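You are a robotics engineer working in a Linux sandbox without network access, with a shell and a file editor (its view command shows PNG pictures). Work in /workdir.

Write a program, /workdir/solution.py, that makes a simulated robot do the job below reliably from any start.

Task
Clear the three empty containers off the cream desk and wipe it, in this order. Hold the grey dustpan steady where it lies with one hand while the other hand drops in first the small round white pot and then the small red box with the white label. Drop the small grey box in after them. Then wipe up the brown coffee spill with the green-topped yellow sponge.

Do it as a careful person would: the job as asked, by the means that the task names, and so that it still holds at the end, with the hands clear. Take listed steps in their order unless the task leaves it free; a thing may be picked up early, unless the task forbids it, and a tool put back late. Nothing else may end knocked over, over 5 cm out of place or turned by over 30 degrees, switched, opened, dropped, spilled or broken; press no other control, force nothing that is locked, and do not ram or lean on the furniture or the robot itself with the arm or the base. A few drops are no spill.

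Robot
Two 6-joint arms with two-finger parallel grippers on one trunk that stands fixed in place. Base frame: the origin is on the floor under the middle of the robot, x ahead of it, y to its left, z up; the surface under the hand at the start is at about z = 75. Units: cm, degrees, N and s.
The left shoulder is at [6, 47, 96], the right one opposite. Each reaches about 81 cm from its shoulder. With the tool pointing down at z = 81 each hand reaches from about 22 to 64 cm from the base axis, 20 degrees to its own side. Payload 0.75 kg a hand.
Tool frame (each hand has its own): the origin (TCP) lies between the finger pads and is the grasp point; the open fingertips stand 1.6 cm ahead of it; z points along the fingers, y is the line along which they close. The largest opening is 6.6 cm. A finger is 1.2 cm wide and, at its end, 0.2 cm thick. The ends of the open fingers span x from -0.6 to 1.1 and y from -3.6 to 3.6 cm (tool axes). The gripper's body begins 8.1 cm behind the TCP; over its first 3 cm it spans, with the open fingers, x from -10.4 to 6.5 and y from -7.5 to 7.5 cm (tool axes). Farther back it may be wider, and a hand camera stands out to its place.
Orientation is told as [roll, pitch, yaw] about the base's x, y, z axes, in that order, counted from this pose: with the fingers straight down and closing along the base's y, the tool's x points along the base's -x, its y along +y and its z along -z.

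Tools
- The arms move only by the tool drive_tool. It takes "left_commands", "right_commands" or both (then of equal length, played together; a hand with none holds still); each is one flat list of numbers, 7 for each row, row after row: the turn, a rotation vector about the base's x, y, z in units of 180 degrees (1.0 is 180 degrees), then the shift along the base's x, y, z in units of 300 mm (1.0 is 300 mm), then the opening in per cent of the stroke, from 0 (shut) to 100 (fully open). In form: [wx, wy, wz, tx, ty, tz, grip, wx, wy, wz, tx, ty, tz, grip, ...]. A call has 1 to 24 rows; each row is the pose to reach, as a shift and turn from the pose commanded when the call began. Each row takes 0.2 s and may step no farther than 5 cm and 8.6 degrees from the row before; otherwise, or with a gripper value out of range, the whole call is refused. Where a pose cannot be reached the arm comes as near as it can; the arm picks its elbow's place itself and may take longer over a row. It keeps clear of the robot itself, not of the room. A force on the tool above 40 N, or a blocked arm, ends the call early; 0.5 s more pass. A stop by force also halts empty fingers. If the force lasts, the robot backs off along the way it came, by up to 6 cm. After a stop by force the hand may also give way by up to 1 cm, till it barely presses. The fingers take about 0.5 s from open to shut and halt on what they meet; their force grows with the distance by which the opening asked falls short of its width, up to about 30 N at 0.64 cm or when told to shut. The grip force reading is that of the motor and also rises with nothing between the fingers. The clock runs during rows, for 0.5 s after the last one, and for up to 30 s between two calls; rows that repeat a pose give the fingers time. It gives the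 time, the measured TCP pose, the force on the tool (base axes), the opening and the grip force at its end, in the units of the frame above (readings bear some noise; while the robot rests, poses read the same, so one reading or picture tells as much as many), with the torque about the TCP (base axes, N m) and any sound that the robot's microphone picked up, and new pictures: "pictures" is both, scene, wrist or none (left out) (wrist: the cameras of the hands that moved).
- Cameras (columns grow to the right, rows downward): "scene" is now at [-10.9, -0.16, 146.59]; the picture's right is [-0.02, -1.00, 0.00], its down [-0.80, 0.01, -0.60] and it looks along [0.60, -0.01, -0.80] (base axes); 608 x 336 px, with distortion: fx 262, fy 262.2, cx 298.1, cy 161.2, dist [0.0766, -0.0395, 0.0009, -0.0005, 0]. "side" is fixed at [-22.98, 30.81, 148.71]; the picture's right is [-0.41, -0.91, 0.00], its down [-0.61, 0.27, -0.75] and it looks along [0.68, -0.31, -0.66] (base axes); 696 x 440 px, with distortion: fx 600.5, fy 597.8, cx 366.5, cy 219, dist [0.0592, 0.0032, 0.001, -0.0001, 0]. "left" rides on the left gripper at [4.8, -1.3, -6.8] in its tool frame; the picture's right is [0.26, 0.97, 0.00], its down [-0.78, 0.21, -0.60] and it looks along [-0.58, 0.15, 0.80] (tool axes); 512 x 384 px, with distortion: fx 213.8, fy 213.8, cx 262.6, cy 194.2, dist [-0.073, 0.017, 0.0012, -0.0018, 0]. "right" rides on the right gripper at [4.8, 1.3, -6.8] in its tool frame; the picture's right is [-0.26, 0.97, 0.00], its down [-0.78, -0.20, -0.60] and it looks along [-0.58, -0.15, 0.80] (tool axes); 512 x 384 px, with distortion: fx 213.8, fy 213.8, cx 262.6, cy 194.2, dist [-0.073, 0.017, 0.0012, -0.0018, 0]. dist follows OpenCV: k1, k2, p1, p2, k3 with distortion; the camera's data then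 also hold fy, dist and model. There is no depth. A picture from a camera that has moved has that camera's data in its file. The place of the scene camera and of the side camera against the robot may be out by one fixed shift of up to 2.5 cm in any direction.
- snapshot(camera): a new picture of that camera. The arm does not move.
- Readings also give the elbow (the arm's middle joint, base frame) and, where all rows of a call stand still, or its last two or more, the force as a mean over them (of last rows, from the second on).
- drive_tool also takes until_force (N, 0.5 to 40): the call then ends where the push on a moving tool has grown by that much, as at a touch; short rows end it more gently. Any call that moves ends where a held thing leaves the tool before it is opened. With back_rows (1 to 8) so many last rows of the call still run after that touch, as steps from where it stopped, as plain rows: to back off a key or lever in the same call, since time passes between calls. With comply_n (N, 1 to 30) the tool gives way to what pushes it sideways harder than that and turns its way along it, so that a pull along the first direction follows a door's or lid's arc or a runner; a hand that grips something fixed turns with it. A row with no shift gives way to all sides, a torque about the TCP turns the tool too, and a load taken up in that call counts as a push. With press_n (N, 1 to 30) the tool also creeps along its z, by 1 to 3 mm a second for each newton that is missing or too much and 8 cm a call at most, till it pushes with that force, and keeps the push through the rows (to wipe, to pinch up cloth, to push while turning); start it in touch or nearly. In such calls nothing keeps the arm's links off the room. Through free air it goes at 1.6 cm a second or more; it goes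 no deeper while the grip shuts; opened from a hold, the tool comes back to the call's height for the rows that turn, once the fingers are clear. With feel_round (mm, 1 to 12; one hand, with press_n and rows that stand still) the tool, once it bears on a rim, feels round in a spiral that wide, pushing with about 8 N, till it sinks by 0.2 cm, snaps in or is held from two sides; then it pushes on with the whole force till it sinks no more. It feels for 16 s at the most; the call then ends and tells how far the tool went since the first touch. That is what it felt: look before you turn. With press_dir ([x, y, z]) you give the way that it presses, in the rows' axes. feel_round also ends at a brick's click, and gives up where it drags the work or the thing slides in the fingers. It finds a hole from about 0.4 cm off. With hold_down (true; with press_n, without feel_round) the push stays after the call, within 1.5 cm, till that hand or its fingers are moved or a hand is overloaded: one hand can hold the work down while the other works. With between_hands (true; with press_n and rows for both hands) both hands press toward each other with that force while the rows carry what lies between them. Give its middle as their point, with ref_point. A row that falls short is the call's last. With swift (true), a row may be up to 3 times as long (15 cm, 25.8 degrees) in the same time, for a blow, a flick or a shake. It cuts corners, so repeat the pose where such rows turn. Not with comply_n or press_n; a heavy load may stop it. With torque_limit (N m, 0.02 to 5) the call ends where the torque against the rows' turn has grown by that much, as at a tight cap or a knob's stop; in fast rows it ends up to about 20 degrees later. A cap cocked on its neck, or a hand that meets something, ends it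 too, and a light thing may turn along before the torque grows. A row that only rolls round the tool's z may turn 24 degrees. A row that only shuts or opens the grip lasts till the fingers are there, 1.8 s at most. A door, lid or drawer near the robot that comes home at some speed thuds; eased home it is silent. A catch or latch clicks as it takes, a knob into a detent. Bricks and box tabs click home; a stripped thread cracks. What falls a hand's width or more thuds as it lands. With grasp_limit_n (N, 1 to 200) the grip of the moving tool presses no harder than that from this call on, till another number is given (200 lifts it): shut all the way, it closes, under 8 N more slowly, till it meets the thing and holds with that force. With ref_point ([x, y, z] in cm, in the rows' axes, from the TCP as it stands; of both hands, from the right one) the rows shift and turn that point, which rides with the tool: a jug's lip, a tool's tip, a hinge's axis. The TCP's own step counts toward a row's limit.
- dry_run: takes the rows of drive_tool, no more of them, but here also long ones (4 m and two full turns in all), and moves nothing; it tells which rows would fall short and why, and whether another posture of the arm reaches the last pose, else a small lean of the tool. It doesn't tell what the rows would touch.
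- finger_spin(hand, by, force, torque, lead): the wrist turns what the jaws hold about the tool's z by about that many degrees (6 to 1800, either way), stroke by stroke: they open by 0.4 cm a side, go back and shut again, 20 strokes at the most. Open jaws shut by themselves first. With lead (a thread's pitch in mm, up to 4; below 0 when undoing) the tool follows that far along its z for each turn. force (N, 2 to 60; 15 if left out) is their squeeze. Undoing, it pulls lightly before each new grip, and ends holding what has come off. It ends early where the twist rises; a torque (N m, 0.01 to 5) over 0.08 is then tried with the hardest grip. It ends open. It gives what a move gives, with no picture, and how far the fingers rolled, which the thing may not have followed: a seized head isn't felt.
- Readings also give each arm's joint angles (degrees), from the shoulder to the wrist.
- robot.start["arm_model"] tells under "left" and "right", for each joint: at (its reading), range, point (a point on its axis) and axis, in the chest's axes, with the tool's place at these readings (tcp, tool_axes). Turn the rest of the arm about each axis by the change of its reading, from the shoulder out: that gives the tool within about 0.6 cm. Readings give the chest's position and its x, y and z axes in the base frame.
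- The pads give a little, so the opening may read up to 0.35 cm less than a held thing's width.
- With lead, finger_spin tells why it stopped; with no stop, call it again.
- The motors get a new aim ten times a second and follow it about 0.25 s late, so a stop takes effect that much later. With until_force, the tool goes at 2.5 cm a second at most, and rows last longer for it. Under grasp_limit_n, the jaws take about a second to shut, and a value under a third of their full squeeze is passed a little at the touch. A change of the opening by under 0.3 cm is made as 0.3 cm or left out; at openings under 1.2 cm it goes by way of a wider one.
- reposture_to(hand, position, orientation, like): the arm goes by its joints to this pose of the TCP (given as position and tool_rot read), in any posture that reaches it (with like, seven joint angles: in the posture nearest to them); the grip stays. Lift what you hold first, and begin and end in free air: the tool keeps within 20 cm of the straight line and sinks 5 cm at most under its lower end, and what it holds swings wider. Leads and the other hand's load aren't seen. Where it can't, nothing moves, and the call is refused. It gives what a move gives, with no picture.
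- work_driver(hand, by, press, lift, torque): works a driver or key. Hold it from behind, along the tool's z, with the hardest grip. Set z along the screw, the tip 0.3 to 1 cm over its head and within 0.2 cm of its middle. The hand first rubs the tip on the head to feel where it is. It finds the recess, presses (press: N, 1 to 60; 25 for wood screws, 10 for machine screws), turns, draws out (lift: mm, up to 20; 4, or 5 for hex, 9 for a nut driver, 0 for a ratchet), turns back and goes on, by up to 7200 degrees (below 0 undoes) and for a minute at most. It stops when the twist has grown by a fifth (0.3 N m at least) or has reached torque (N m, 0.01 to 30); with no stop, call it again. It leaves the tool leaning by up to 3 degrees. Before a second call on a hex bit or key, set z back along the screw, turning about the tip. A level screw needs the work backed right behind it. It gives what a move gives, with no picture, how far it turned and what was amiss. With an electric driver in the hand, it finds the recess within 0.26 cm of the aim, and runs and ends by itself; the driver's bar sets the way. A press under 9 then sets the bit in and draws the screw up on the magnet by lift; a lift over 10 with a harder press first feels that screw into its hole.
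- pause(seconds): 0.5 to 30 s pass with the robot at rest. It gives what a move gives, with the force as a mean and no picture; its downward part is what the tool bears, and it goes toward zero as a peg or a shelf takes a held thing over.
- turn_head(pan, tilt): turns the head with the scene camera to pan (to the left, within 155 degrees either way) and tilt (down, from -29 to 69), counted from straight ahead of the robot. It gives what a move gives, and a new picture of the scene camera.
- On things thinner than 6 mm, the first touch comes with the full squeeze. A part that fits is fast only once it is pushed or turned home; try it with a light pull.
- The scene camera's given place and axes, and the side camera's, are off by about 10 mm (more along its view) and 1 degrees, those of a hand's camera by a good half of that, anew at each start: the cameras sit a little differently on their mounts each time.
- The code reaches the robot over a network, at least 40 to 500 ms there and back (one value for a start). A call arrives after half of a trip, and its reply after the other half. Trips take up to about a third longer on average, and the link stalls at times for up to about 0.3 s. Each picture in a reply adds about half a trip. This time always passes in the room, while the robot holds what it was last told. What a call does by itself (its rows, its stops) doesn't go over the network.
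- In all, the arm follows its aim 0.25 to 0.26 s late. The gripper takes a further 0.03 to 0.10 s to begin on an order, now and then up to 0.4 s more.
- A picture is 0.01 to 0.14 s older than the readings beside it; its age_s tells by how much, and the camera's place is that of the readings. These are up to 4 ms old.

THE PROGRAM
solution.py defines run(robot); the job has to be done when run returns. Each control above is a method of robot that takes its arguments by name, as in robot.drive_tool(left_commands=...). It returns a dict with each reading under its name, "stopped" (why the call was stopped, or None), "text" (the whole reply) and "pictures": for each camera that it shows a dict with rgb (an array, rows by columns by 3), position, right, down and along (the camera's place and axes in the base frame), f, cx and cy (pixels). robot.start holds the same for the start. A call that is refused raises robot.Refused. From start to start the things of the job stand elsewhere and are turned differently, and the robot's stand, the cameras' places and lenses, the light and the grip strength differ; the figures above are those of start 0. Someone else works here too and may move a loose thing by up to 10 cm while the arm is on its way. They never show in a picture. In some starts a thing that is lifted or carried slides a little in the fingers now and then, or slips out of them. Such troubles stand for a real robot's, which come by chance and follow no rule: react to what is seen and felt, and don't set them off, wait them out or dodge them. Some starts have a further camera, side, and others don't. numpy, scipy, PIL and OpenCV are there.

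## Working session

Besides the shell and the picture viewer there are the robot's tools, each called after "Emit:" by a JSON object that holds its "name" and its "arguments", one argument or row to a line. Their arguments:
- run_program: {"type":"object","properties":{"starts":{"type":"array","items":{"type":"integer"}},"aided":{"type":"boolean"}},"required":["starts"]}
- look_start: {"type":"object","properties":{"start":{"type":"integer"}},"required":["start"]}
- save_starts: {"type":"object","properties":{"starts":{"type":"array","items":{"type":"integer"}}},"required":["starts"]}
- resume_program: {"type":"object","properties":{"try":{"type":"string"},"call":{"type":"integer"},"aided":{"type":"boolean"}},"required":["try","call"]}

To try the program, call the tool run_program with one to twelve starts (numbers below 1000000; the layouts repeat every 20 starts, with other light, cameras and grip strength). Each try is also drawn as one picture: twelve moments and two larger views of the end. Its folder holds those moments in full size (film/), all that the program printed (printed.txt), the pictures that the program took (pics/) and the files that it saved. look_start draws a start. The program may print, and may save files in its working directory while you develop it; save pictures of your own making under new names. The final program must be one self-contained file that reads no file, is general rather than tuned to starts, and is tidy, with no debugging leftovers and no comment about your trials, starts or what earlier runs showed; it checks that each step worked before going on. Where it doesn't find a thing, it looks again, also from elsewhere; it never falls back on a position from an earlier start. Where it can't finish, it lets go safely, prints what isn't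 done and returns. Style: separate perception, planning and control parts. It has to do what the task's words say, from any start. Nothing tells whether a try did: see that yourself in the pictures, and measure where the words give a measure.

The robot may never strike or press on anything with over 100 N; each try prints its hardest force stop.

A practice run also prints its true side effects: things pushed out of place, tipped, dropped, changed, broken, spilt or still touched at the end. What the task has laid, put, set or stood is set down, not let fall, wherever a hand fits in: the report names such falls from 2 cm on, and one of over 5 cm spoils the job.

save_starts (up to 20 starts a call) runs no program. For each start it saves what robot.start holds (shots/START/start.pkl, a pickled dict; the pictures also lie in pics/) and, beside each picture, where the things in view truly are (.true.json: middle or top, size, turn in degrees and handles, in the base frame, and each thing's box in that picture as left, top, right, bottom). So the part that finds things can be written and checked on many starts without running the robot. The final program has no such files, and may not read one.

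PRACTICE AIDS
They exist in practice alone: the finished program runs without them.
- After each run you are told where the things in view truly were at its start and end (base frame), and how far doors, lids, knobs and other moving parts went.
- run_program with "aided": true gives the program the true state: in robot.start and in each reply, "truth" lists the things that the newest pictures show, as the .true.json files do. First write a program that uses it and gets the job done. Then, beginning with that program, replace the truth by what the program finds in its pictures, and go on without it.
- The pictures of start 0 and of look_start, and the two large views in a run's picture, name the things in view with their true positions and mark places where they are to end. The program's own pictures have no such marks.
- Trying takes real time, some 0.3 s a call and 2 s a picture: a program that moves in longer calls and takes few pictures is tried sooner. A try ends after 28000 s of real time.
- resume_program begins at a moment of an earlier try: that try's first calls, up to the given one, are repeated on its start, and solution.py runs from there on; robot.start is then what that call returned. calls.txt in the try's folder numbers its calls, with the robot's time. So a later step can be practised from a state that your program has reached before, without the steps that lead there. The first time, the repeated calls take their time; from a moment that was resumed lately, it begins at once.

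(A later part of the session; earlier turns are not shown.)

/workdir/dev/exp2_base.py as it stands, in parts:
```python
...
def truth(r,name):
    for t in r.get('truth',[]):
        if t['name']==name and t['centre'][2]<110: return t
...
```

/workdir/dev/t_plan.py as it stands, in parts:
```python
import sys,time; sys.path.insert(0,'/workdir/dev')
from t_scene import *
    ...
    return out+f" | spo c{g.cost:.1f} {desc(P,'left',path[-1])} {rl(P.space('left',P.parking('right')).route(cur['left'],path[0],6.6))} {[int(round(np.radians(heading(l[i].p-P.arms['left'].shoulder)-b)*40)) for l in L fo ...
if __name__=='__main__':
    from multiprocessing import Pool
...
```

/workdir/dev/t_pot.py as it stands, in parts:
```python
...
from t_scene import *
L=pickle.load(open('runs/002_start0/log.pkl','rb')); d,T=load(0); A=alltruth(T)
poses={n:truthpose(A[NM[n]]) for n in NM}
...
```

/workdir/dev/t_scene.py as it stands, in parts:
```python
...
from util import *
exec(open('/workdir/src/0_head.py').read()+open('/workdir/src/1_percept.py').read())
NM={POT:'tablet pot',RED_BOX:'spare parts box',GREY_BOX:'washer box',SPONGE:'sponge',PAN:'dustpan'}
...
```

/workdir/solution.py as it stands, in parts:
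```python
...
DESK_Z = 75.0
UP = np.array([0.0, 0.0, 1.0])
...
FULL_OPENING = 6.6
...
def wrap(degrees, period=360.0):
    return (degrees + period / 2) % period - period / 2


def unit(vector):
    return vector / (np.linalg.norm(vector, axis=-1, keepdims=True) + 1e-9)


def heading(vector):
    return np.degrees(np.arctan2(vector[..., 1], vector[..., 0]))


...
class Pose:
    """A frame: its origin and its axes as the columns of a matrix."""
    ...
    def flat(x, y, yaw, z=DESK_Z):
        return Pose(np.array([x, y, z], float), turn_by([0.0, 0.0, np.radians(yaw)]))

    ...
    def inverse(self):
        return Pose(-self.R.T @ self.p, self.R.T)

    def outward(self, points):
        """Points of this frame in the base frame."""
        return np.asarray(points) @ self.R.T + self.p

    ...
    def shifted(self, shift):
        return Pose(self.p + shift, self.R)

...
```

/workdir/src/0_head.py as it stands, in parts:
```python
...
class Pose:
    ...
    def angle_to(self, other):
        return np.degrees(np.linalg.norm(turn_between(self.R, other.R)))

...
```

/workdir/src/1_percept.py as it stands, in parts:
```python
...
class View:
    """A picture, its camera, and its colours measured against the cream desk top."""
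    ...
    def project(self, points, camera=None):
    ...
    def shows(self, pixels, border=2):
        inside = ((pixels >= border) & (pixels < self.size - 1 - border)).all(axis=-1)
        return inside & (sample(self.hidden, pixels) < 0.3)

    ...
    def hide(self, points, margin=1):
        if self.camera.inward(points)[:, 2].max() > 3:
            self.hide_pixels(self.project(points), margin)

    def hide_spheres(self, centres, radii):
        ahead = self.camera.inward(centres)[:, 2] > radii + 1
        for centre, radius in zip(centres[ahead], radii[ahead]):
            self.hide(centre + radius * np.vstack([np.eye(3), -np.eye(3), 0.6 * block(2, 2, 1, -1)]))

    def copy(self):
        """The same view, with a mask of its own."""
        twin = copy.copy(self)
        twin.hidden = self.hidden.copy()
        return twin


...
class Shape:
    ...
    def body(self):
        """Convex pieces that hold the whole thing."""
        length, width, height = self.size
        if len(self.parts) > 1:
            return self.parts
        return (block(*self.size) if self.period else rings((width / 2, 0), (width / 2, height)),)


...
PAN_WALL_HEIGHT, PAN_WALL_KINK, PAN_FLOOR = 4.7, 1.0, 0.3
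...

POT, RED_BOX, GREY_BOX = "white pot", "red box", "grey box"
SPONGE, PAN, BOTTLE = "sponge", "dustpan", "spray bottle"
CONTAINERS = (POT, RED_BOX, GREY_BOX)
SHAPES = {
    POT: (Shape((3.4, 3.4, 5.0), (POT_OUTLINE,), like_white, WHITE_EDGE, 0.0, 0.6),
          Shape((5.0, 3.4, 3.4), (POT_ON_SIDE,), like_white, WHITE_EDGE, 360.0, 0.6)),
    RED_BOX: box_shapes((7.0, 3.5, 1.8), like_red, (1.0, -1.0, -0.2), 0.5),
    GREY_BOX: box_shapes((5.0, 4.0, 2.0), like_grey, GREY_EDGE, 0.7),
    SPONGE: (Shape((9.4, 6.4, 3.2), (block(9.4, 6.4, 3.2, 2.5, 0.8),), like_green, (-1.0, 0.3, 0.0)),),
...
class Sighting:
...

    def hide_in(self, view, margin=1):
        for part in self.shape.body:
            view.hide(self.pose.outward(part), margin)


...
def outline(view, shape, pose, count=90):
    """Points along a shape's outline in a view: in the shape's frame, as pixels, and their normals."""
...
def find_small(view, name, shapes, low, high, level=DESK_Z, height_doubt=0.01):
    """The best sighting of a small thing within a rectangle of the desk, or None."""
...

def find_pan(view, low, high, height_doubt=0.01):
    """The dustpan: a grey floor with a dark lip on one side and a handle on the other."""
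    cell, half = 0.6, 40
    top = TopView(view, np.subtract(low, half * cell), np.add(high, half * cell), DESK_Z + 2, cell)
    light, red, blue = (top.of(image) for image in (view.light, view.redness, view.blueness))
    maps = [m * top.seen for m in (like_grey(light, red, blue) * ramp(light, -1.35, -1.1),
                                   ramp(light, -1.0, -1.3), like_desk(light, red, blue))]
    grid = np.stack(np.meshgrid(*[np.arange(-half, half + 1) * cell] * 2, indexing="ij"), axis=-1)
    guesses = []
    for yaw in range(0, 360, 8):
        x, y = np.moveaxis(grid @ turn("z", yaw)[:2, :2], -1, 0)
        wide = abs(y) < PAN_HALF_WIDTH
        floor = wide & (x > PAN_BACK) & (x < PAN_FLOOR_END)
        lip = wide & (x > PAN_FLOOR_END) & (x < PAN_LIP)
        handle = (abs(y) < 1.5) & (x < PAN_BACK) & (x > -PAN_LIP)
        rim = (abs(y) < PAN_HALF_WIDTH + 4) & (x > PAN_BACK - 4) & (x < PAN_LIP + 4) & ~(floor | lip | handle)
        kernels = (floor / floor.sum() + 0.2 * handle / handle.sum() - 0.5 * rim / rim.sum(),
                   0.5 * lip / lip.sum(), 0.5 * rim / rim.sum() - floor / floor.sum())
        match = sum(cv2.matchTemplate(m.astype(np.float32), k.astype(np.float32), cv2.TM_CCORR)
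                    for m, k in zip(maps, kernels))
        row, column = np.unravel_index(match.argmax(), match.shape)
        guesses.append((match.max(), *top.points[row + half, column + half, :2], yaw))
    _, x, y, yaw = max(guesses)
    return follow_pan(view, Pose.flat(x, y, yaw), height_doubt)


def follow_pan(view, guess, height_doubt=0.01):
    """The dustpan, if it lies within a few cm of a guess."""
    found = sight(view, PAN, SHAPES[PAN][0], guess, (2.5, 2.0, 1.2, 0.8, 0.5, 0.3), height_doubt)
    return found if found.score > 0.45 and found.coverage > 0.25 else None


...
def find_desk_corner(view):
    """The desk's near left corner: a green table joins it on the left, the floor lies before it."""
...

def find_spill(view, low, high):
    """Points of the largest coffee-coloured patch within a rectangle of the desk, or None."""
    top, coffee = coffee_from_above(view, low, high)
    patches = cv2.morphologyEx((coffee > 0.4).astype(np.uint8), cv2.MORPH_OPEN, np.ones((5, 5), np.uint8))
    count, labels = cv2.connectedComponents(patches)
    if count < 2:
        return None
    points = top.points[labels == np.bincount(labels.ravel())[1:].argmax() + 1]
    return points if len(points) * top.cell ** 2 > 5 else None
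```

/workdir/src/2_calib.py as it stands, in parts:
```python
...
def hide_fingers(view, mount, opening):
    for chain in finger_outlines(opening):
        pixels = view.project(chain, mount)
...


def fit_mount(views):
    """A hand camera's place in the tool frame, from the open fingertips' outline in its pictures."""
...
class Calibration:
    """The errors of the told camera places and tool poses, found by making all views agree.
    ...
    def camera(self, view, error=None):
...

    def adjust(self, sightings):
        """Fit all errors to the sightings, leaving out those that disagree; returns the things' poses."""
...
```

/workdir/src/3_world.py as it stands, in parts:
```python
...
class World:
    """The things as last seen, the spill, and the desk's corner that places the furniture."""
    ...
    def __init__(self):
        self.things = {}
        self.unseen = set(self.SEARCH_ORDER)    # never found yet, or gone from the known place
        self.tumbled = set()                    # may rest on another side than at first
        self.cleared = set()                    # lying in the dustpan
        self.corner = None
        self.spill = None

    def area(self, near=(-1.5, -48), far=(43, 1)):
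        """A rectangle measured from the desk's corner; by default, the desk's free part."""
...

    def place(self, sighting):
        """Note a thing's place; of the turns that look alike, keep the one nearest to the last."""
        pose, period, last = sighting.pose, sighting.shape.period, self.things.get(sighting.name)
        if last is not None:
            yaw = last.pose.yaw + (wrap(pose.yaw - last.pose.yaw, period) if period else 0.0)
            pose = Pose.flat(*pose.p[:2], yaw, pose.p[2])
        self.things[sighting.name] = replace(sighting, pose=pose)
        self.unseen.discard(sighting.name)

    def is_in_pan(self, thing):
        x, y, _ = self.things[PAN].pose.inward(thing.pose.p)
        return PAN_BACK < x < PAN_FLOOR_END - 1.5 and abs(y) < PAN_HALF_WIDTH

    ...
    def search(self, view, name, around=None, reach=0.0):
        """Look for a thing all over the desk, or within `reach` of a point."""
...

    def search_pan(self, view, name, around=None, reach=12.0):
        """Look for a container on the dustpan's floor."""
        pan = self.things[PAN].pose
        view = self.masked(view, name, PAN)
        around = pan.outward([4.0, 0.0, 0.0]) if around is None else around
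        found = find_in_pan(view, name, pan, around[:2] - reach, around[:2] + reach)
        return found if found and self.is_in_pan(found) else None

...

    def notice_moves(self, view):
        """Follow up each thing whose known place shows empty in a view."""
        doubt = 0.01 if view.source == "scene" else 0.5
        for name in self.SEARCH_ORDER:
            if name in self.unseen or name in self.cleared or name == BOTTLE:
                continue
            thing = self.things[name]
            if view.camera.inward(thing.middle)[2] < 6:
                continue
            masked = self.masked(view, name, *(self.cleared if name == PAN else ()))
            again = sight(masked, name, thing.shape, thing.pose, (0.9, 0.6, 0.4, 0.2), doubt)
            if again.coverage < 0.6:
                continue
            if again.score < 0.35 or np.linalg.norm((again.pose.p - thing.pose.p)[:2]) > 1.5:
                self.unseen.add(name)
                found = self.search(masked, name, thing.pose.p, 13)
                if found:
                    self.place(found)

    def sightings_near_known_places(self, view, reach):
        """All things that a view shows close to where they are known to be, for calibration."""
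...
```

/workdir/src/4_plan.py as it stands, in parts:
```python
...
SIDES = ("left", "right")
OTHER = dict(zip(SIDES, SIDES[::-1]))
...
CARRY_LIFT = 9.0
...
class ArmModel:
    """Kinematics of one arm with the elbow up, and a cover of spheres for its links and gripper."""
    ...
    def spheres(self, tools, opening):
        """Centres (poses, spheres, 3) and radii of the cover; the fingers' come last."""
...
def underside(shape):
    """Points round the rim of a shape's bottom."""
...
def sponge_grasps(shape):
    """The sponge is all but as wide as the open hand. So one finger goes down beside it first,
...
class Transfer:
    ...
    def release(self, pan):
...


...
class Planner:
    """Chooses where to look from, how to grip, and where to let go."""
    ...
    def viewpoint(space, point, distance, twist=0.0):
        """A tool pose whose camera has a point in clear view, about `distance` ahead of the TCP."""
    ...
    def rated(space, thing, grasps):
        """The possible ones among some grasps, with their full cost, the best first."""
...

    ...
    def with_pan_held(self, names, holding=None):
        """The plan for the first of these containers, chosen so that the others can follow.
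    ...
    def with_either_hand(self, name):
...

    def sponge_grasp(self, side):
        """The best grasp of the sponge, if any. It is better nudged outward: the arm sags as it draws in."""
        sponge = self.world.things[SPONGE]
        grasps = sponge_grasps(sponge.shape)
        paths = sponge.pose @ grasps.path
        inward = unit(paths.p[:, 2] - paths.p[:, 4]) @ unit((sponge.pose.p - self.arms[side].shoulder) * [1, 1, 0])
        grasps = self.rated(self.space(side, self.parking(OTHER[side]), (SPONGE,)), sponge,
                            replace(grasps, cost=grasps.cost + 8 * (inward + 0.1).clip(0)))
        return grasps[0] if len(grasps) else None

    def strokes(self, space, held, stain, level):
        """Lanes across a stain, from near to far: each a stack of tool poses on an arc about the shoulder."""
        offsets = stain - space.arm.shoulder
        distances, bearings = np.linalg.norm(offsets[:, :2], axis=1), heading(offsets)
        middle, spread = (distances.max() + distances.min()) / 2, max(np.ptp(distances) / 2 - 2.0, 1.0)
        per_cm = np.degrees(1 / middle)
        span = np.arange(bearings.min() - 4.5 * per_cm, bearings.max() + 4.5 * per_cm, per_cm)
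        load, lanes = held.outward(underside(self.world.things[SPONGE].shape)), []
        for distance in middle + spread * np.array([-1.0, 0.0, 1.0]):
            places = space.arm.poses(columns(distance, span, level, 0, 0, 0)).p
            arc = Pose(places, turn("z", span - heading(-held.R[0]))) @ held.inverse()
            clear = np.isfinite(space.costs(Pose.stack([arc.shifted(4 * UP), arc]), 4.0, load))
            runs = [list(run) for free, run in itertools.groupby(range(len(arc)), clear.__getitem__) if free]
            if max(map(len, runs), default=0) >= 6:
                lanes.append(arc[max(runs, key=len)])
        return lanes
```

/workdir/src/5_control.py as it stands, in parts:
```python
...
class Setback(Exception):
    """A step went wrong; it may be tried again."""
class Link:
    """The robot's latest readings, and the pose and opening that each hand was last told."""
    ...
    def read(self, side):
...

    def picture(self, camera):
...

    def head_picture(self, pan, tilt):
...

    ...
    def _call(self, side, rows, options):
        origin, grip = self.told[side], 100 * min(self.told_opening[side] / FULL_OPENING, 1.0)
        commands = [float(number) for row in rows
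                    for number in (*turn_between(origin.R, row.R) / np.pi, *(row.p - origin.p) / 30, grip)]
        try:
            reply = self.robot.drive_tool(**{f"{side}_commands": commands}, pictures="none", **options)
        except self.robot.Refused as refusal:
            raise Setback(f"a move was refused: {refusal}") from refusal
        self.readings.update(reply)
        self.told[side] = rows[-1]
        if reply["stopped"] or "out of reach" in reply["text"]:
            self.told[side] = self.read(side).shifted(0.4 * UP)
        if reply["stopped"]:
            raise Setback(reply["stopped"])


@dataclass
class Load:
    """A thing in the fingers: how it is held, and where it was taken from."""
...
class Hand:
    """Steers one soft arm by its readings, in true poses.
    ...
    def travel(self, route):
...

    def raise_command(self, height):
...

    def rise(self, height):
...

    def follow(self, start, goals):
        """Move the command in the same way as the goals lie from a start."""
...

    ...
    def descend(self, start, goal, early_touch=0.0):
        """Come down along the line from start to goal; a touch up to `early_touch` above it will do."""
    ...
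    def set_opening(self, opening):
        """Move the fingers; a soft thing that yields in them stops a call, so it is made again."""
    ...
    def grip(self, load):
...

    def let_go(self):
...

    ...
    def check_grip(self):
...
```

```bash
cd /workdir; python - <<'EOF'
p='/workdir/src/5_control.py'; s=open(p).read()
s=s.replace('''        if reply["stopped"] or "out of reach" in reply["text"]:
            self.told[side] = self.read(side).shifted(0.4 * UP)
        if reply["stopped"]:
            raise Setback(reply["stopped"])
''','''        if reply["stopped"] or "out of reach" in reply["text"]:
            for reset in SIDES if reply["stopped"] else (side,):
                self.told[reset] = self.read(reset).shifted(0.4 * UP)
        if reply["stopped"]:
            raise Setback(reply["stopped"])
''')
open(p,'w').write(s)

p='/workdir/src/4_plan.py'; s=open(p).read()
a=s.index('    def sponge_grasp(self, side):'); b=s.index('    def strokes(self')
s=s[:a]+'''    def sponge_plan(self):
        """The hand and the grasp for wiping. The sponge is best nudged outward: an arm sags as it draws in."""
        sponge, plans = self.world.things[SPONGE], []
        grasps = sponge_grasps(sponge.shape)
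        paths = sponge.pose @ grasps.path
        for side in SIDES:
            space = self.space(side, self.parking(OTHER[side]), (SPONGE,))
            inward = unit(paths.p[:, 2] - paths.p[:, 4]) @ unit((sponge.pose.p - space.arm.shoulder) * [1, 1, 0])
            for grasp in self.rated(space, sponge, replace(grasps, cost=grasps.cost + 8 * (inward + 0.1).clip(0)))[:8]:
                lanes = self.lanes(space, grasp.held, self.world.spill, DESK_Z)
                if lanes:
                    plans.append((grasp.cost - sum(map(len, lanes)) / 3, side, grasp))
        return min(plans, key=lambda plan: plan[0])[1:] if plans else None

'''+s[b:].replace('def strokes(','def lanes(')
open(p,'w').write(s)

p='/workdir/src/1_percept.py'; s=open(p).read()
s=s.replace('''def find_pan(view''','''def find_in_pan(view, name, pan, low, high):
    """A container on the dustpan's floor, or None."""
    return find_small(view, name, SHAPES[name], low, high, pan.p[2] + PAN_FLOOR, 0.5)


def find_pan(view''',1)
open(p,'w').write(s)
EOF
cat > src/6_job.py <<'EOF'


# ======================================================================================
# The job
# ======================================================================================

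class Stuck(Exception):
    """The job can't go on."""


class Skills:
    """Looking, moving and gripping: perception, planning and control put together."""

    def __init__(self, robot):
        self.link, self.world = Link(robot), World()
        self.arms = {side: ArmModel(side, robot.start) for side in SIDES}
        self.calibration = Calibration({side: arm.shoulder for side, arm in self.arms.items()})
        self.planner = Planner(self.arms, self.calibration, self.world)
        self.hands = {side: Hand(side, self.link, self.calibration) for side in SIDES}

    # ---- Moving ------------------------------------------------------------------------

    def free_sides(self):
        return [side for side in SIDES if self.hands[side].load is None]

    def space(self, side):
        load = self.hands[side].load
        return self.planner.space(side, self.hands[OTHER[side]].tool, () if load is None else (load.name,))

    def go(self, side, goal):
        """Travel to a pose in free air."""
        hand = self.hands[side]
        rim = hand.load and hand.load.grasp.held.outward(underside(self.world.things[hand.load.name].shape))
        route = self.space(side).route(hand.tool, goal, hand.opening, rim)
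        if route is None:
            raise Setback(f"the {side} hand has no clear way")
        hand.travel(route)
        hand.check_grip()

    def park(self, *sides):
        for side in sides:
            parking = self.planner.parking(side)
            if np.linalg.norm(self.hands[side].tool.p - parking.p) > 4:
                self.go(side, parking)

    # ---- Looking -----------------------------------------------------------------------

    def framed(self, view):
        """A view with its camera where it truly is, and the robot and its load hidden."""
        view.camera, view.hidden = self.calibration.camera(view), np.zeros_like(view.hidden)
        for side, hand in self.hands.items():
            if side != view.source:
                view.hide_spheres(*self.arms[side].spheres(hand.tool, hand.opening))
            elif side in self.calibration.mounts:
                hide_fingers(view, self.calibration.mounts[side], hand.opening)
            if hand.load is not None and hand.load.name != PAN:
                carried = hand.tool @ hand.load.grasp.held
                view.hide(carried.outward(self.world.things[hand.load.name].shape.body[0] * 1.2), 3)
        return view

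    def view(self, source):
        tool = None if source == "scene" else self.link.read(source)
        return self.framed(View(self.link.picture(source), source, tool))

    def look_at(self, side, point, distance, twist=0.0):
        """A hand camera's view of a point, or None if the hand can't get a view of it."""
        tool = self.planner.viewpoint(self.space(side), point, distance, twist)
        if tool is None or self.space(side).route(self.hands[side].tool, tool, FULL_OPENING) is None:
            return None
        self.go(side, tool)
        return self.view(side)

    def views_of(self, *points):
        """Views from ever more places: from the head, then from the free hands over points and the desk."""
        yield self.view("scene")
        self.park(*self.free_sides())
        yield self.view("scene")
        spots = [np.r_[self.world.corner + (x, y), DESK_Z] for y in (-12, -32, -52) for x in (12, 32)]
        for point, twist in [*itertools.product(points, (0, -50, 50)), *itertools.product(spots, (0,))]:
            for side in sorted(self.free_sides(), key=lambda s: abs(self.arms[s].shoulder[1] - point[1])):
                self.park(*(other for other in self.free_sides() if other != side))
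                view = self.look_at(side, point, 18, twist)
                if view is not None:
                    yield view
                    break

    def close_up(self, side, name, expected):
        """A thing's pose as a hand near to it sees it, which takes up what is left of that hand's error."""
        view = self.view(side)
        found = self.world.close_up(view, name, expected)
        if found is None:
            self.world.unseen.add(name)
            self.world.update(view)
            raise Setback(f"the {name} is not where it was")
        return found

    # ---- Gripping ----------------------------------------------------------------------

    def take(self, side, name, grasp):
        """Bring a hand round a thing, looking twice on the way, and grip it."""
        hand, pose, path = self.hands[side], self.world.things[name].pose, grasp.path
        self.go(side, pose @ path[0])
        pose = self.close_up(side, name, pose)
        hand.descend(pose @ path[0], pose @ path[1], early_touch=1.0)
        pose = self.close_up(side, name, pose)
        if grasp.opening < FULL_OPENING:
            hand.set_opening(grasp.opening)
        hand.descend(pose @ path[1], pose @ path[2])
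        for tool in path[3:-1]:
            hand.step(pose @ tool)
        if len(path) > 3:
            hand.descend(pose @ path[-2], pose @ path[-1])
        hand.grip(Load(name, grasp, pose))

    def set_down(self, side, tool, height):
        """From this height over a tool pose, lower the load, let it go and draw back."""
        hand = self.hands[side]
        hand.descend(tool.shifted(height * UP), tool, early_touch=1.5)
        hand.check_grip()
        self.withdraw(side)

    def withdraw(self, side):
        hand = self.hands[side]
        hand.let_go()
        hand.rise(CARRY_LIFT)
        hand.set_opening(FULL_OPENING)

    def put_back(self, side, pose, height=CARRY_LIFT):
        tool = pose @ self.hands[side].load.grasp.held.inverse()
        self.go(side, tool.shifted(height * UP))
        self.set_down(side, tool, height)

    def recover(self):
        """After a setback: note what was lost, put back what is still carried, and get clear of the desk."""
        for side, hand in self.hands.items():
            if hand.load is not None and not hand.holds:
                self.world.lose(hand.load.name, (hand.tool @ hand.load.grasp.held).p)
                hand.load = None
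                hand.set_opening(FULL_OPENING)
            if hand.load is not None and hand.load.name == PAN:
                continue
            if hand.tool.p[2] < DESK_Z + CARRY_LIFT + 2:
                hand.rise(DESK_Z + CARRY_LIFT + 3 - hand.tool.p[2])
            if hand.load is None:
                hand.set_opening(FULL_OPENING)
            else:
                self.put_back(side, hand.load.origin)


class Job(Skills):
    """The steps of the job, each checked before the next."""

    ATTEMPTS = 6
    CALIBRATION_LOOKS = ((26, -40), (15, 0), (20, 35))      # distance and twist
    SPONGE_LIFT, SPONGE_PRESS, STROKES = 4.0, 0.4, 6

    def __init__(self, robot):
        super().__init__(robot)
        self.sponge_home = None

    def steps(self):
        return [("finding the things", self.survey),
                *((f"dropping in the {name}", lambda name=name: self.clear(name)) for name in CONTAINERS),
                ("wiping up the spill", self.wipe)]

    def run(self):
        steps = self.steps()
        for index, (_, step) in enumerate(steps):
            try:
                self.persist(step)
            except Stuck as reason:
                print(f"Not done: {', '.join(title for title, _ in steps[index:])} ({reason}).")
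                break
        else:
            print("Done.")
        self.leave()

    def persist(self, step):
        for attempt in range(self.ATTEMPTS):
            try:
                if attempt:
                    self.recover()
                return step()
            except Setback as setback:
                print(f"Setback: {setback}.")
        raise Stuck("too many setbacks")

    def leave(self):
        """End with the hands empty and clear."""
        for _ in range(3):
            try:
                self.recover()
                self.release_pan()
                return self.park(*SIDES)
            except Setback as setback:
                print(f"Setback: {setback}.")

    # ---- Finding the things ------------------------------------------------------------

    def survey(self):
        world = self.world
        for hand in self.hands.values():
            hand.rise(max(110 - hand.tool.p[2], 0.0))
        self.park(*SIDES)
        for pan, tilt in ((12, 46), (-10, 58), (0, 52))[::-1]:
            scene = self.framed(View(self.link.head_picture(pan, tilt)))
            world.corner = find_desk_corner(scene)
            if world.corner is not None:
                break
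        else:
            raise Stuck("the desk can't be seen")
        world.update(scene)
        self.calibrate(scene)
        self.locate(PAN, *CONTAINERS, SPONGE)

    def calibrate(self, scene):
        """Look at the things with each hand from a few places, and make all the views agree."""
        world, views = self.world, [scene]
        middle = np.r_[world.corner + (20, -20), DESK_Z]
        small = [world.things[name].pose.p for name in (*CONTAINERS, SPONGE) if name in world.things]
        targets = {"left": np.mean(small, axis=0) if small else middle,
                   "right": world.things[PAN].pose.outward([3, 0, 0]) if PAN in world.things else middle - 25 * np.eye(3)[1]}
        for side in SIDES:
            looks = [self.look_at(side, targets[side], *look) for look in self.CALIBRATION_LOOKS]
            looks = [view for view in looks if view is not None]
            if not looks:
                raise Setback(f"the {side} hand can't get a view of the desk")
            self.calibration.mounts[side] = fit_mount(looks)
            views += looks
            self.park(side)
        for reach in (7.0, 2.0):
            views = [self.framed(view) for view in views]
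            sightings = [s for view in views for s in world.sightings_near_known_places(view, reach)]
            if not sightings:
                raise Setback("nothing is seen on the desk")
            poses = self.calibration.adjust(sightings)
            for name, pose in poses.items():
                world.place(replace(world.things[name], pose=pose))
            scene = self.framed(scene)
            corner = find_desk_corner(scene)
            world.corner = world.corner if corner is None else corner
            world.spill = None
            world.unseen.add(BOTTLE)
            for view in views:
                world.find_unseen(self.framed(view))

    def locate(self, *names):
        """Make sure where these things are, looking from more and more places."""
        known = [self.world.things[name].pose.p for name in names[-1:] if name in self.world.things]
        for view in self.views_of(*known):
            self.world.update(view)
            if not self.world.unseen.intersection(names):
                return
        raise Stuck(f"the {' and the '.join(sorted(self.world.unseen.intersection(names)))} can't be found")

    # ---- The containers ----------------------------------------------------------------

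    def holder(self):
        return next((side for side, hand in self.hands.items() if hand.load and hand.load.name == PAN), None)

    def hold_pan(self, side, grasp):
        self.take(side, PAN, grasp)
        self.hands[side].raise_command(0.9)

    def release_pan(self):
        side = self.holder()
        if side is not None:
            self.withdraw(side)
            self.park(side)

    def plan_for(self, name):
        if name == GREY_BOX:
            return self.planner.with_either_hand(name)
        names = [other for other in (POT, RED_BOX) if other not in self.world.cleared | self.world.unseen]
        side = self.holder()
        if side is not None:
            plan = self.planner.with_pan_held(names, (side, self.hands[side].tool))
            if plan is not None:
                return plan
            self.release_pan()
        return self.planner.with_pan_held(names) or self.planner.with_pan_held(names[:1])

    def clear(self, name):
        """Get one container into the dustpan."""
        world = self.world
        if name == GREY_BOX:
            self.release_pan()
        self.locate(PAN, name)
        if name in world.cleared:
            return
        plan = self.plan_for(name)
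        if plan is None:
            raise Stuck(f"no hand can bring the {name} to the dustpan")
        picker, other = plan.picker, OTHER[plan.picker]
        if plan.hold is not None and not plan.hold_late:
            self.park(picker)
            self.hold_pan(other, plan.hold)
        elif self.holder() is None:
            self.park(other)
        self.take(picker, name, plan.transfer.grasp)
        self.hands[picker].rise(CARRY_LIFT)
        self.go(picker, plan.transfer.release(world.things[PAN].pose).shifted(CARRY_LIFT * UP))
        if plan.hold_late:
            self.hold_pan(other, plan.hold)
        pan = self.close_up(picker, PAN, world.things[PAN].pose)
        self.hands[other].check_grip()
        self.set_down(picker, plan.transfer.release(pan), CARRY_LIFT)
        world.lose(name, (pan @ plan.transfer.spot).p)
        world.update(self.view(picker))
        if name not in world.cleared:
            raise Setback(f"the {name} is not seen in the dustpan")

    # ---- The spill ---------------------------------------------------------------------

    def look_for_stain(self):
        """Look at the spill's place until it is seen in full; notes and returns what is left of it."""
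        world = self.world
        for view in self.views_of(*([] if world.spill is None else [world.spill.mean(axis=0)])):
            if world.update_spill(view):
                return world.stain
        raise Stuck("the spill can't be seen")

    def scrub(self, side, stain):
        hand = self.hands[side]
        level = hand.load.origin.p[2] - self.SPONGE_PRESS
        for lane in self.planner.lanes(self.space(side), hand.load.grasp.held, stain, level):
            above = lane[0].shifted(self.SPONGE_LIFT * UP)
            self.go(side, above)
            hand.descend(above, lane[0], early_touch=1.0)
            there, back = [*lane[2::2], lane[-1], lane[-1]], [*lane[-3::-2], lane[0], lane[0]]
            hand.follow(lane[0], (there + back) * (self.STROKES // 2))
            hand.rise(self.SPONGE_LIFT)
            hand.check_grip()

    def wipe(self):
        """Wipe until no stain shows, and put the sponge back."""
        world = self.world
        stain = self.look_for_stain()
        self.locate(SPONGE)
        at_home = self.sponge_home is None or np.linalg.norm((world.things[SPONGE].pose.p - self.sponge_home.p)[:2]) < 3
        if stain is None and at_home:
            return
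        plan = self.planner.sponge_plan()
        if plan is None:
            raise Stuck("no hand can wipe with the sponge")
        side, grasp = plan
        self.park(OTHER[side])
        self.take(side, SPONGE, grasp)
        if self.sponge_home is None:
            self.sponge_home = self.hands[side].load.origin
        self.hands[side].rise(self.SPONGE_LIFT)
        if stain is not None:
            self.scrub(side, stain)
        self.put_back(side, self.sponge_home, self.SPONGE_LIFT + 1)
        self.park(side)
        if self.look_for_stain() is not None:
            raise Setback("some of the spill is left")


def run(robot):
    Job(robot).run()
EOF
python - <<'EOF'
p='/workdir/src/3_world.py'; s=open(p).read()
s=s.replace('''        self.spill = None

    def area''','''        self.spill = None                       # its points as first seen
        self.stain = None                       # what is left of it

    def area''')
a=s.index('    def search_pan('); b=s.index('    def notice_moves')
s=s[:a]+'''    def search_pan(self, view, name):
        """Look for a container on the dustpan's floor."""
        pan = self.things[PAN].pose
        middle = pan.outward([4.0, 0.0, 0.0])[:2]
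        found = find_in_pan(self.masked(view, name, PAN), name, pan, middle - 14, middle + 14)
        return found if found and self.is_in_pan(found) else None

    def lose(self, name, point):
        """Note that a thing has left the fingers over a point, to come to rest anyhow."""
        if name != PAN:
            self.things[name] = replace(self.things[name], pose=Pose.flat(*point[:2], 0.0))
            self.tumbled.add(name)
        self.unseen.add(name)

    def find_unseen(self, view):
        """Search a view for whatever is missing."""
        for name in sorted(self.unseen, key=self.SEARCH_ORDER.index):
            found = name in CONTAINERS and name in self.tumbled and self.search_pan(view, name)
            if found:
                self.cleared.add(name)
            masked = self.masked(view, name)
            if not found and name in self.things and name != BOTTLE:
                found = self.search(masked, name, self.things[name].pose.p, 13)
            found = found or self.search(masked, name)
            if found:
                self.place(found)
        if self.spill is None:
            self.spill = self.stain = find_spill(self.masked(view), *self.area((1, -45), (43, -1)))

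    def update(self, view):
        self.notice_moves(view)
        self.find_unseen(view)

    def update_spill(self, view):
        """Note what is left of the spill; false if the view doesn't show its place."""
        self.update(view)
        if self.spill is None:
            return False
        view = self.masked(view)
        if view.shows(view.project(self.spill)).mean() < 0.9:
            return False
        middle = self.spill.mean(axis=0)[:2]
        self.stain = find_spill(view, middle - 9, middle + 9, least_area=0.5)
        return True

    def close_up(self, view, name, expected):
        """A thing's pose, free in height, in a view from close by; None if it isn't where it is expected."""
        thing, view = self.things[name], self.masked(view, name)
        if name == PAN:
            found = follow_pan(view, expected, 0.5)
        else:
            found = find_small(view, name, (thing.shape,), expected.p[:2] - 3, expected.p[:2] + 3, expected.p[2], 0.7)
        if found is None:
            return None
        pose = found.turned_like(expected)
        moved = np.linalg.norm((pose.p - thing.pose.p)[:2]) > 2.5 or pose.angle_to(thing.pose) > 12
        return None if moved else pose

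'''+s[b:]
a=s.index('    def place('); b=s.index('    def is_in_pan')
s=s[:a]+'''    def place(self, sighting):
        last = self.things.get(sighting.name, sighting)
        self.things[sighting.name] = replace(sighting, pose=sighting.turned_like(last.pose))
        self.unseen.discard(sighting.name)

'''+s[b:]
open(p,'w').write(s)
p='/workdir/src/1_percept.py'; s=open(p).read()
s=s.replace('''    def hide_in(self, view, margin=1):''','''    def turned_like(self, other):
        """Of the poses that look alike, the one whose turn is nearest to another's."""
        twist = wrap(self.pose.yaw - other.yaw, self.shape.period) if self.shape.period else 0.0
        return Pose.flat(*self.pose.p[:2], other.yaw + twist, self.pose.p[2])

    def hide_in(self, view, margin=1):''')
s=s.replace('def find_spill(view, low, high):','def find_spill(view, low, high, least_area=5.0):').replace('top.cell ** 2 > 5 else','top.cell ** 2 > least_area else')
open(p,'w').write(s)
EOF
cat > dev/tap.py <<'EOF'


# ---- dev only ----
import pickle as _pk, traceback as _tb, time as _tm
_LOG = []
class _Tap:
    def __init__(s, robot):
        s._r = robot; s.start = robot.start; s.Refused = robot.Refused; _LOG.append(('start', {}, robot.start))
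    def __getattr__(s, n):
        def f(**kw):
            try: r = getattr(s._r, n)(**kw)
            except s._r.Refused as e:
                _LOG.append((n, kw, {'refused': str(e)})); raise
            _LOG.append((n, kw, r)); return r
        return f
_real_run = run
def run(robot):
    try: _real_run(_Tap(robot))
    except Exception: print(_tb.format_exc()[-1500:])
    finally:
        _pk.dump(_LOG, open('log.pkl', 'wb')); print('calls', len(_LOG), 'cpu', round(_tm.process_time()))
EOF
cat > build.sh <<'EOF'
#!/bin/sh
cd /workdir
cat src/*.py > solution.py
[ "$1" = final ] || cat dev/tap.py >> solution.py
python -m py_compile solution.py && python -m pyflakes solution.py 2>/dev/null
EOF
chmod +x build.sh; ./build.sh; wc -l solution.py
```

```text
1937 solution.py
```

Emit:
{"name": "run_program", "arguments": {
  "starts": [0],
  "aided": true
}}

```text
start 0: the program ran to its end; ended at 34 s after 19 calls; force stops 0; side effects: sponge was laid on the spill, not wiped over it; picture: runs/009_start0/film.png
truly, at the start (base frame, cm): dustpan middle [38.1, -11.5, 78.2], turned 22.0 degrees; tablet pot middle [52.7, 19.8, 77.5], turned 110.0 degrees; spare parts box middle [29.8, 15.0, 75.9], turned -107.0 degrees; washer box middle [59.7, 22.6, 76.0], turned -170.0 degrees; sponge middle [49.3, 28.0, 76.6]; alcohol spray bottle trigger middle [39.7, 40.5, 94.5], turned to -0.0 degrees (shut 0.0, open 20.0); degasser power switch middle [35.0, 54.9, 104.9], turned to -7.0 degrees (shut -7.0, open 7.0); short stack detector power switch middle [35.0, 54.0, 91.8], turned to -7.0 degrees (shut -7.0, open 7.0); alcohol spray bottle middle [40.2, 43.5, 87.0], turned 80.0 degrees; short stack detector zero key middle [35.3, 58.0, 93.6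], slid to -0.0 (shut 0.0, open 0.3); short stack detector lamp key middle [35.3, 58.0, 91.4], slid to -0.0 (shut 0.0, open 0.3); short stack pump power switch middle [35.0, 54.0, 78.2], turned to -7.0 degrees (shut -7.0, open 7.0); short stack pump test key middle [35.3, 58.0, 80.0], slid to -0.0 (shut 0.0, open 0.3); spare leak tray middle [59.1, 63.0, 110.9], turned -129.0 degrees; short stack pump run key middle [35.3, 58.0, 77.8], slid to -0.0 (shut 0.0, open 0.3); desk drawer middle [45.3, 5.5, 61.0], slid to 0.0 (shut 0.0, open 30.0)
truly, at the end (base frame, cm): dustpan middle [38.1, -11.5, 78.2], turned 22.0 degrees; tablet pot middle [52.7, 19.8, 77.5], turned 110.0 degrees; spare parts box middle [29.8, 15.0, 75.9], turned -107.0 degrees; washer box middle [59.7, 22.6, 76.0], turned -170.0 degrees; sponge middle [49.3, 28.0, 76.6]; alcohol spray bottle trigger middle [39.7, 40.5, 94.5], turned to -0.0 degrees (shut 0.0, open 20.0); short stack detector power switch middle [35.0, 54.0, 91.8], turned to -7.0 degrees (shut -7.0, open 7.0); computer power key middle [50.9, -39.5, 85.0], slid to -0.0 (shut 0.0, open 0.3); alcohol spray bottle middle [40.2, 43.5, 87.0], turned 80.0 degrees
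truly, parts that move: alcohol spray bottle trigger turns from 0 (shut) to 20 (open) degrees: -0 at the start, -0 to -0 on the way, -0 at the end; degasser power switch turns from -7 (shut) to 7 (open) degrees: -7 at the start, -7 to -7 on the way, -7 at the end; short stack detector power switch turns from -7 (shut) to 7 (open) degrees: -7 at the start, -7 to -7 on the way, -7 at the end; short stack detector zero key slides from 0 (shut) to 3 (open) mm: -0 at the start, -0 to -0 on the way, -0 at the end; short stack detector lamp key slides from 0 (shut) to 3 (open) mm: -0 at the start, -0 to -0 on the way, -0 at the end; short stack pump power switch turns from -7 (shut) to 7 (open) degrees: -7 at the start, -7 to -7 on the way, -7 at the end; short stack pump test key slides from 0 (shut) to 3 (open) mm: -0 at the start, -0 to -0 on the way, -0 at the end; short stack pump run key slides from 0 (shut) to 3 (open) mm: -0 at the start, -0 to -0 on the way, -0 at the end
Traceback (most recent call last):
  File "solution.py", line 1934, in run
    try: _real_run(_Tap(robot))
         ~~~~~~~~~^^^^^^^^^^^^^
  File "solution.py", line 1916, in run
    Job(robot).run()
    ~~~~~~~~~~~~~~^^
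  File "solution.py", line 1725, in run
    self.persist(step)
    ~~~~~~~~~~~~^^^^^^
  File "solution.py", line 1738, in persist
    return step()
  File "solution.py", line 1768, in survey
    self.calibrate(scene)
    ~~~~~~~~~~~~~~^^^^^^^
  File "solution.py", line 1788, in calibrate
    sightings = [s for view in views for s in world.sightings_near_known_places(view, reach)]
                                              ~~~~~~~~~~~~~~~~~~~~~~~~~~~~~~~~~^^^^^^^^^^^^^
  File "solution.py", line 871, in sightings_near_known_places
    if not view.shows(view.project(thing.middle), -40):
           ~~~~~~~~~~^^^^^^^^^^^^^^^^^^^^^^^^^^^^^^^^^
  File "solution.py", line 191, in shows
    return inside & (sample(self.hidden, pixels) < 0.3)
                     ~~~~~~^^^^^^^^^^^^^^^^^^^^^
  File "solution.py", line 135, in sample
    return map_coordinates(image, [pixels[..., 1], pixels[..., 0]], order=1, mode="nearest")
RuntimeError: input and output rank must be > 0

calls 20 cpu 3
```

```bash
cd /workdir; python - <<'EOF'
p='/workdir/src/3_world.py'; s=open(p).read()
s=s.replace("if not view.shows(view.project(thing.middle), -40):","if not view.shows(view.project(thing.middle[None]), -40).any():")
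open(p,'w').write(s)
EOF
cat > dev/rp.py <<'EOF'
"""replay a run's log offline with the current (or the run's own) source"""
import sys,pickle,glob,time,os; sys.path.insert(0,'/workdir/dev')
import numpy as np, cv2
def source(run=None):
    if run: 
        s=open(run+'/solution.py').read(); return s.split('# ---- dev only ----')[0]
    return ''.join(open(f).read() for f in sorted(glob.glob('/workdir/src/*.py')))
def module(run=None):
    import types; m=types.ModuleType('sol'); sys.modules['sol']=m; src=source(run)
    open('/tmp/sol_%d.py'%os.getpid(),'w').write(src); exec(compile(src,'/tmp/sol_%d.py'%os.getpid(),'exec'),m.__dict__); return m
class End(BaseException): pass
class Fake:
    class Refused(Exception): pass
    def __init__(s,L,strict=False): s.L=L; s.start=L[0][2]; s.i=0; s.strict=strict; s.truth={}; s.note(s.start); s.warned=False
    def note(s,r):
        for t in r.get('truth',[]):
            if t['centre'][2]<108 or t['name']!='spare parts box': s.truth[t['name']]=t
    def __getattr__(s,n):
        def f(**kw):
            s.i+=1
            if s.i>=len(s.L): raise End('log ends')
            m,k,r=s.L[s.i]
            if m!=n or set(k)!=set(kw) or k.get('camera')!=kw.get('camera'): raise End(f'diverged at {s.i}: {m} {list(k)} vs {n} {list(kw)}')
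            if 'refused' in r: raise s.Refused(r['refused'])
            s.note(r); return r
        return f
def rundir(a): return glob.glob(f'/workdir/runs/{int(a):03d}_*')[0]
def log(a): return pickle.load(open(rundir(a)+'/log.pkl','rb'))
NM={'white pot':'tablet pot','red box':'spare parts box','grey box':'washer box','sponge':'sponge','dustpan':'dustpan','spray bottle':'alcohol spray bottle'}
def tpose(S,t):
    if 'size' in t:
        p=S.Pose.flat(*t['centre'][:2],t['yaw']+(90 if t['name']=='washer box' else 0))
        if t['name']=='dustpan': pass
        return p
    c=np.array(t['corners'])[:,:2]; e=max([c[1]-c[0],c[2]-c[1]],key=np.linalg.norm)
    return S.Pose.flat(*t['centre'][:2],S.heading(e))
def draw(S,im,view,shape,pose,f=1,col=(255,0,255)):
    try:
        for u in S.outline(view,shape,pose)[1]:
            if abs(u).max()<3000: cv2.circle(im,(int((u[0]+.5)*f),int((u[1]+.5)*f)),1,col,-1)
    except Exception as e: pass
def sheet(ims,cols,path,w=None):
    w=w or max(i.shape[1] for i in ims); ims=[cv2.resize(i,(w,int(i.shape[0]*w/i.shape[1])),interpolation=cv2.INTER_AREA) for i in ims]
    h=max(i.shape[0] for i in ims); rows=-(-len(ims)//cols); o=np.zeros((rows*h,cols*w,3),np.uint8)
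    for k,i in enumerate(ims): o[k//cols*h:k//cols*h+i.shape[0],k%cols*w:k%cols*w+w]=i
    cv2.imwrite(path,o)
def instrument(S,fake,verbose=True):
    """keeps views with pictures; prints estimates against truth"""
    VIEWS=[]; oi=S.View.__init__
    def init(s,pic,*a,**k):
        oi(s,pic,*a,**k); s.bgr=pic['rgb'][:,:,::-1].copy(); s.call=fake.i; VIEWS.append(s); s.marks=[]
    S.View.__init__=init
    def err(n,pose):
        t=fake.truth.get(NM[n])
        if t is None: return f'{n[:5]} {pose.p[0]:.1f},{pose.p[1]:.1f},{pose.p[2]-75:.1f},{pose.yaw:.0f}'
        q=tpose(S,t); e=pose.p-q.p; per=S.SHAPES[n][0].period
        return f'{n[:5]} e{e[0]:+.1f},{e[1]:+.1f},{e[2]:+.1f},{S.wrap(pose.yaw-q.yaw,per) if per else 0:+.0f}'
    os_=S.Calibration._solve
    def solve(s,sg):
        t=time.time(); p,m=os_(s,sg)
        if verbose:
            print(f'[{fake.i}] BA {time.time()-t:.1f}s',' | '.join(err(n,q) for n,q in p.items()))
            print('   ',' '.join(f'{x.view.call}{x.name[:2]}:{y:.2f}' for x,y in zip(sg,m)))
            for k,e in s.errors.items(): print('   ',k,' '.join(str(np.round(e[i:i+3]*(57.3 if i%6 else 1),1)) for i in range(0,len(e),3)))
        return p,m
    S.Calibration._solve=solve
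    op=S.World.place
    def place(s,x):
        op(s,x)
        if verbose and x.view.call==fake.i: print(f'[{fake.i}] place {x.view.source} {err(x.name,x.pose)} s{x.score:.2f} c{x.coverage:.2f} {x.shape.size if x.shape is not S.SHAPES[x.name][0] else ""} {"IN PAN" if x.name in s.cleared else ""}')
        x.view.marks.append((x.shape,x.pose,(0,255,0)))
    S.World.place=place
    oc=S.World.close_up
    def cu(s,view,n,exp):
        p=oc(s,view,n,exp)
        if verbose: print(f'[{fake.i}] close {view.source}',n,None if p is None else (err(n,p),'vs exp',np.round(p.p-exp.p,2),round(float(S.wrap(p.yaw-exp.yaw)),1)))
        view.marks.append((s.things[n].shape,exp,(0,160,255)))
        if p is not None: view.marks.append((s.things[n].shape,p,(255,0,255)))
        return p
    S.World.close_up=cu
    return VIEWS
def pictures(S,VIEWS):
    out=[]
    for v in VIEWS:
        im=v.bgr.copy(); e=cv2.Canny((v.hidden*255).astype(np.uint8),50,100)>0; im[e]=(255,255,0)
        for sh,p,c in v.marks: draw(S,im,v,sh,p,1,c)
        cv2.putText(im,f'{v.call} {v.source}',(4,16),0,.55,(0,255,255),2); out.append(im)
    return out
if __name__=='__main__':
    a=sys.argv[1]; S=module(rundir(a) if 'own' in sys.argv else None); fake=Fake(log(a)); V=instrument(S,fake); t=time.time()
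    try: S.run(fake)
    except End as e: print('END',e)
    print('cpu',round(time.time()-t))
    ims=pictures(S,V)
    for k in range(0,len(ims),12): sheet(ims[k:k+12],4,f'/workdir/view/rp{k//12}.png',480)
EOF
python dev/rp.py 9
```

```text
[5] place scene dustp e-1.8,-1.3,-0.0,-1 s0.77 c1.00  
[5] place scene spray e-0.3,-0.4,+0.0,+0 s0.76 c1.00  
[5] place scene red b e-1.0,-0.9,-0.0,-2 s0.84 c1.00  
[5] place scene spong e-0.7,-1.2,-0.0,-1 s0.99 c1.00  
[5] place scene grey  e-0.7,-1.4,+0.0,+0 s0.74 c1.00  
[5] place scene white e+0.3,-1.0,-0.0,+0 s0.92 c0.61  
[19] BA 1.3s white e+0.1,+0.3,+0.0,+0 | grey  e+0.3,+0.3,+0.0,-0 | spong e+0.1,+0.4,+0.0,+0 | dustp e-0.2,-0.4,+0.0,+0 | red b e-0.1,+0.2,+0.0,-0
    5du:0.13 5re:0.06 5sp:0.06 5gr:0.10 5wh:0.37 7re:0.05 7sp:0.03 7gr:0.04 7wh:0.06 9sp:0.02 9gr:0.05 9wh:0.04 11sp:0.02 11gr:0.03 11wh:0.04 14du:0.06 14re:0.02 16gr:0.08 18du:0.06 18sp:0.04 18gr:0.07 18wh:0.43
    scene [1.  0.  0.9] [-0.2 -0.7 -0.8]
    left [ 0.3  0.1 -0.1] [ 0.  -0.9  3. ] [0.  0.3 0.2] [-0.3  0.2 -0.4]
    right [ 0.1 -0.1  0. ] [ 0.1 -0.1  1.5] [-0.4  0.  -0.1] [ 1.6 -1.4 -0.5]
[19] BA 1.3s grey  e+0.3,+0.3,+0.0,-0 | spong e+0.1,+0.3,+0.0,+0 | dustp e-0.2,-0.4,+0.0,+0 | red b e-0.1,+0.1,+0.0,-0 | white e+0.2,+0.2,+0.0,+0
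    5du:0.13 5re:0.07 5sp:0.06 5gr:0.09 5wh:0.36 7re:0.04 7sp:0.03 7gr:0.04 7wh:0.05 9sp:0.03 9gr:0.05 9wh:0.04 11sp:0.02 11gr:0.03 11wh:0.04 14du:0.05 14re:0.02 16gr:0.08 18du:0.06 18sp:0.03 18gr:0.06
    scene [ 1.  -0.2  0.7] [-0.1 -0.8 -0.8]
    left [ 0.3  0.1 -0.2] [ 0.  -0.8  2.9] [0.1 0.3 0.2] [-0.4  0.3 -0.4]
    right [ 0.2 -0.1  0. ] [ 0.2 -0.1  1.5] [-0.4  0.1 -0. ] [ 1.5 -1.3 -0.5]
[19] BA 1.3s grey  e+0.3,+0.3,+0.0,-0 | spong e+0.1,+0.3,+0.0,+0 | dustp e-0.2,-0.4,+0.0,+0 | red b e-0.1,+0.1,+0.0,-0 | white e+0.1,+0.2,+0.0,+0
    5du:0.13 5re:0.07 5sp:0.06 5gr:0.09 7re:0.05 7sp:0.03 7gr:0.04 7wh:0.05 9sp:0.03 9gr:0.05 9wh:0.04 11sp:0.02 11gr:0.03 11wh:0.04 14du:0.05 14re:0.02 16gr:0.08 18du:0.06 18sp:0.03 18gr:0.06
    scene [ 0.9 -0.1  0.6] [-0.1 -0.8 -0.8]
    left [ 0.3  0.1 -0.2] [-0.  -0.8  2.9] [0.1 0.3 0.2] [-0.3  0.2 -0.4]
    right [ 0.1 -0.1  0. ] [ 0.2 -0.1  1.5] [-0.4  0.1 -0. ] [ 1.5 -1.3 -0.5]
[19] BA 1.4s white e+0.1,+0.3,+0.0,+0 | grey  e+0.2,+0.3,+0.0,-1 | spong e+0.1,+0.4,+0.0,+0 | dustp e-0.3,-0.4,+0.0,+0 | red b e-0.1,+0.2,+0.0,-0
    5du:0.12 5re:0.07 5sp:0.06 5gr:0.11 5wh:0.36 7re:0.04 7sp:0.03 7gr:0.04 7wh:0.04 9sp:0.02 9gr:0.05 9wh:0.04 11sp:0.02 11gr:0.03 11wh:0.04 14du:0.06 14re:0.03 16du:0.07 16gr:0.08 18du:0.05 18sp:0.04 18gr:0.07 18wh:0.34
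    scene [0.9 0.2 0.9] [-0.2 -0.6 -0.8]
    left [ 0.3  0.1 -0.1] [ 0.1 -0.9  3.1] [0.  0.3 0.2] [-0.3  0.2 -0.4]
    right [ 0.1 -0.1  0.1] [0.2 0.  1.4] [-0.4 -0.   0. ] [ 1.7 -1.4 -0.6]
[19] BA 1.2s white e+0.1,+0.3,+0.0,+0 | grey  e+0.2,+0.3,+0.0,-1 | spong e+0.1,+0.4,+0.0,+0 | dustp e-0.2,-0.4,+0.0,+0 | red b e-0.1,+0.2,+0.0,-0
    5du:0.12 5re:0.07 5sp:0.06 5gr:0.11 7re:0.05 7sp:0.03 7gr:0.04 7wh:0.04 9sp:0.02 9gr:0.04 9wh:0.04 11sp:0.02 11gr:0.03 11wh:0.04 14du:0.06 14re:0.03 16du:0.07 16gr:0.08 18du:0.05 18sp:0.04 18gr:0.07 18wh:0.34
    scene [0.9 0.2 0.8] [-0.1 -0.6 -0.8]
    left [ 0.3  0.1 -0.1] [ 0.1 -0.9  3.1] [-0.   0.3  0.2] [-0.2  0.2 -0.4]
    right [ 0.1 -0.1  0.1] [0.2 0.  1.4] [-0.4 -0.   0. ] [ 1.7 -1.4 -0.6]
END log ends
cpu 10
```

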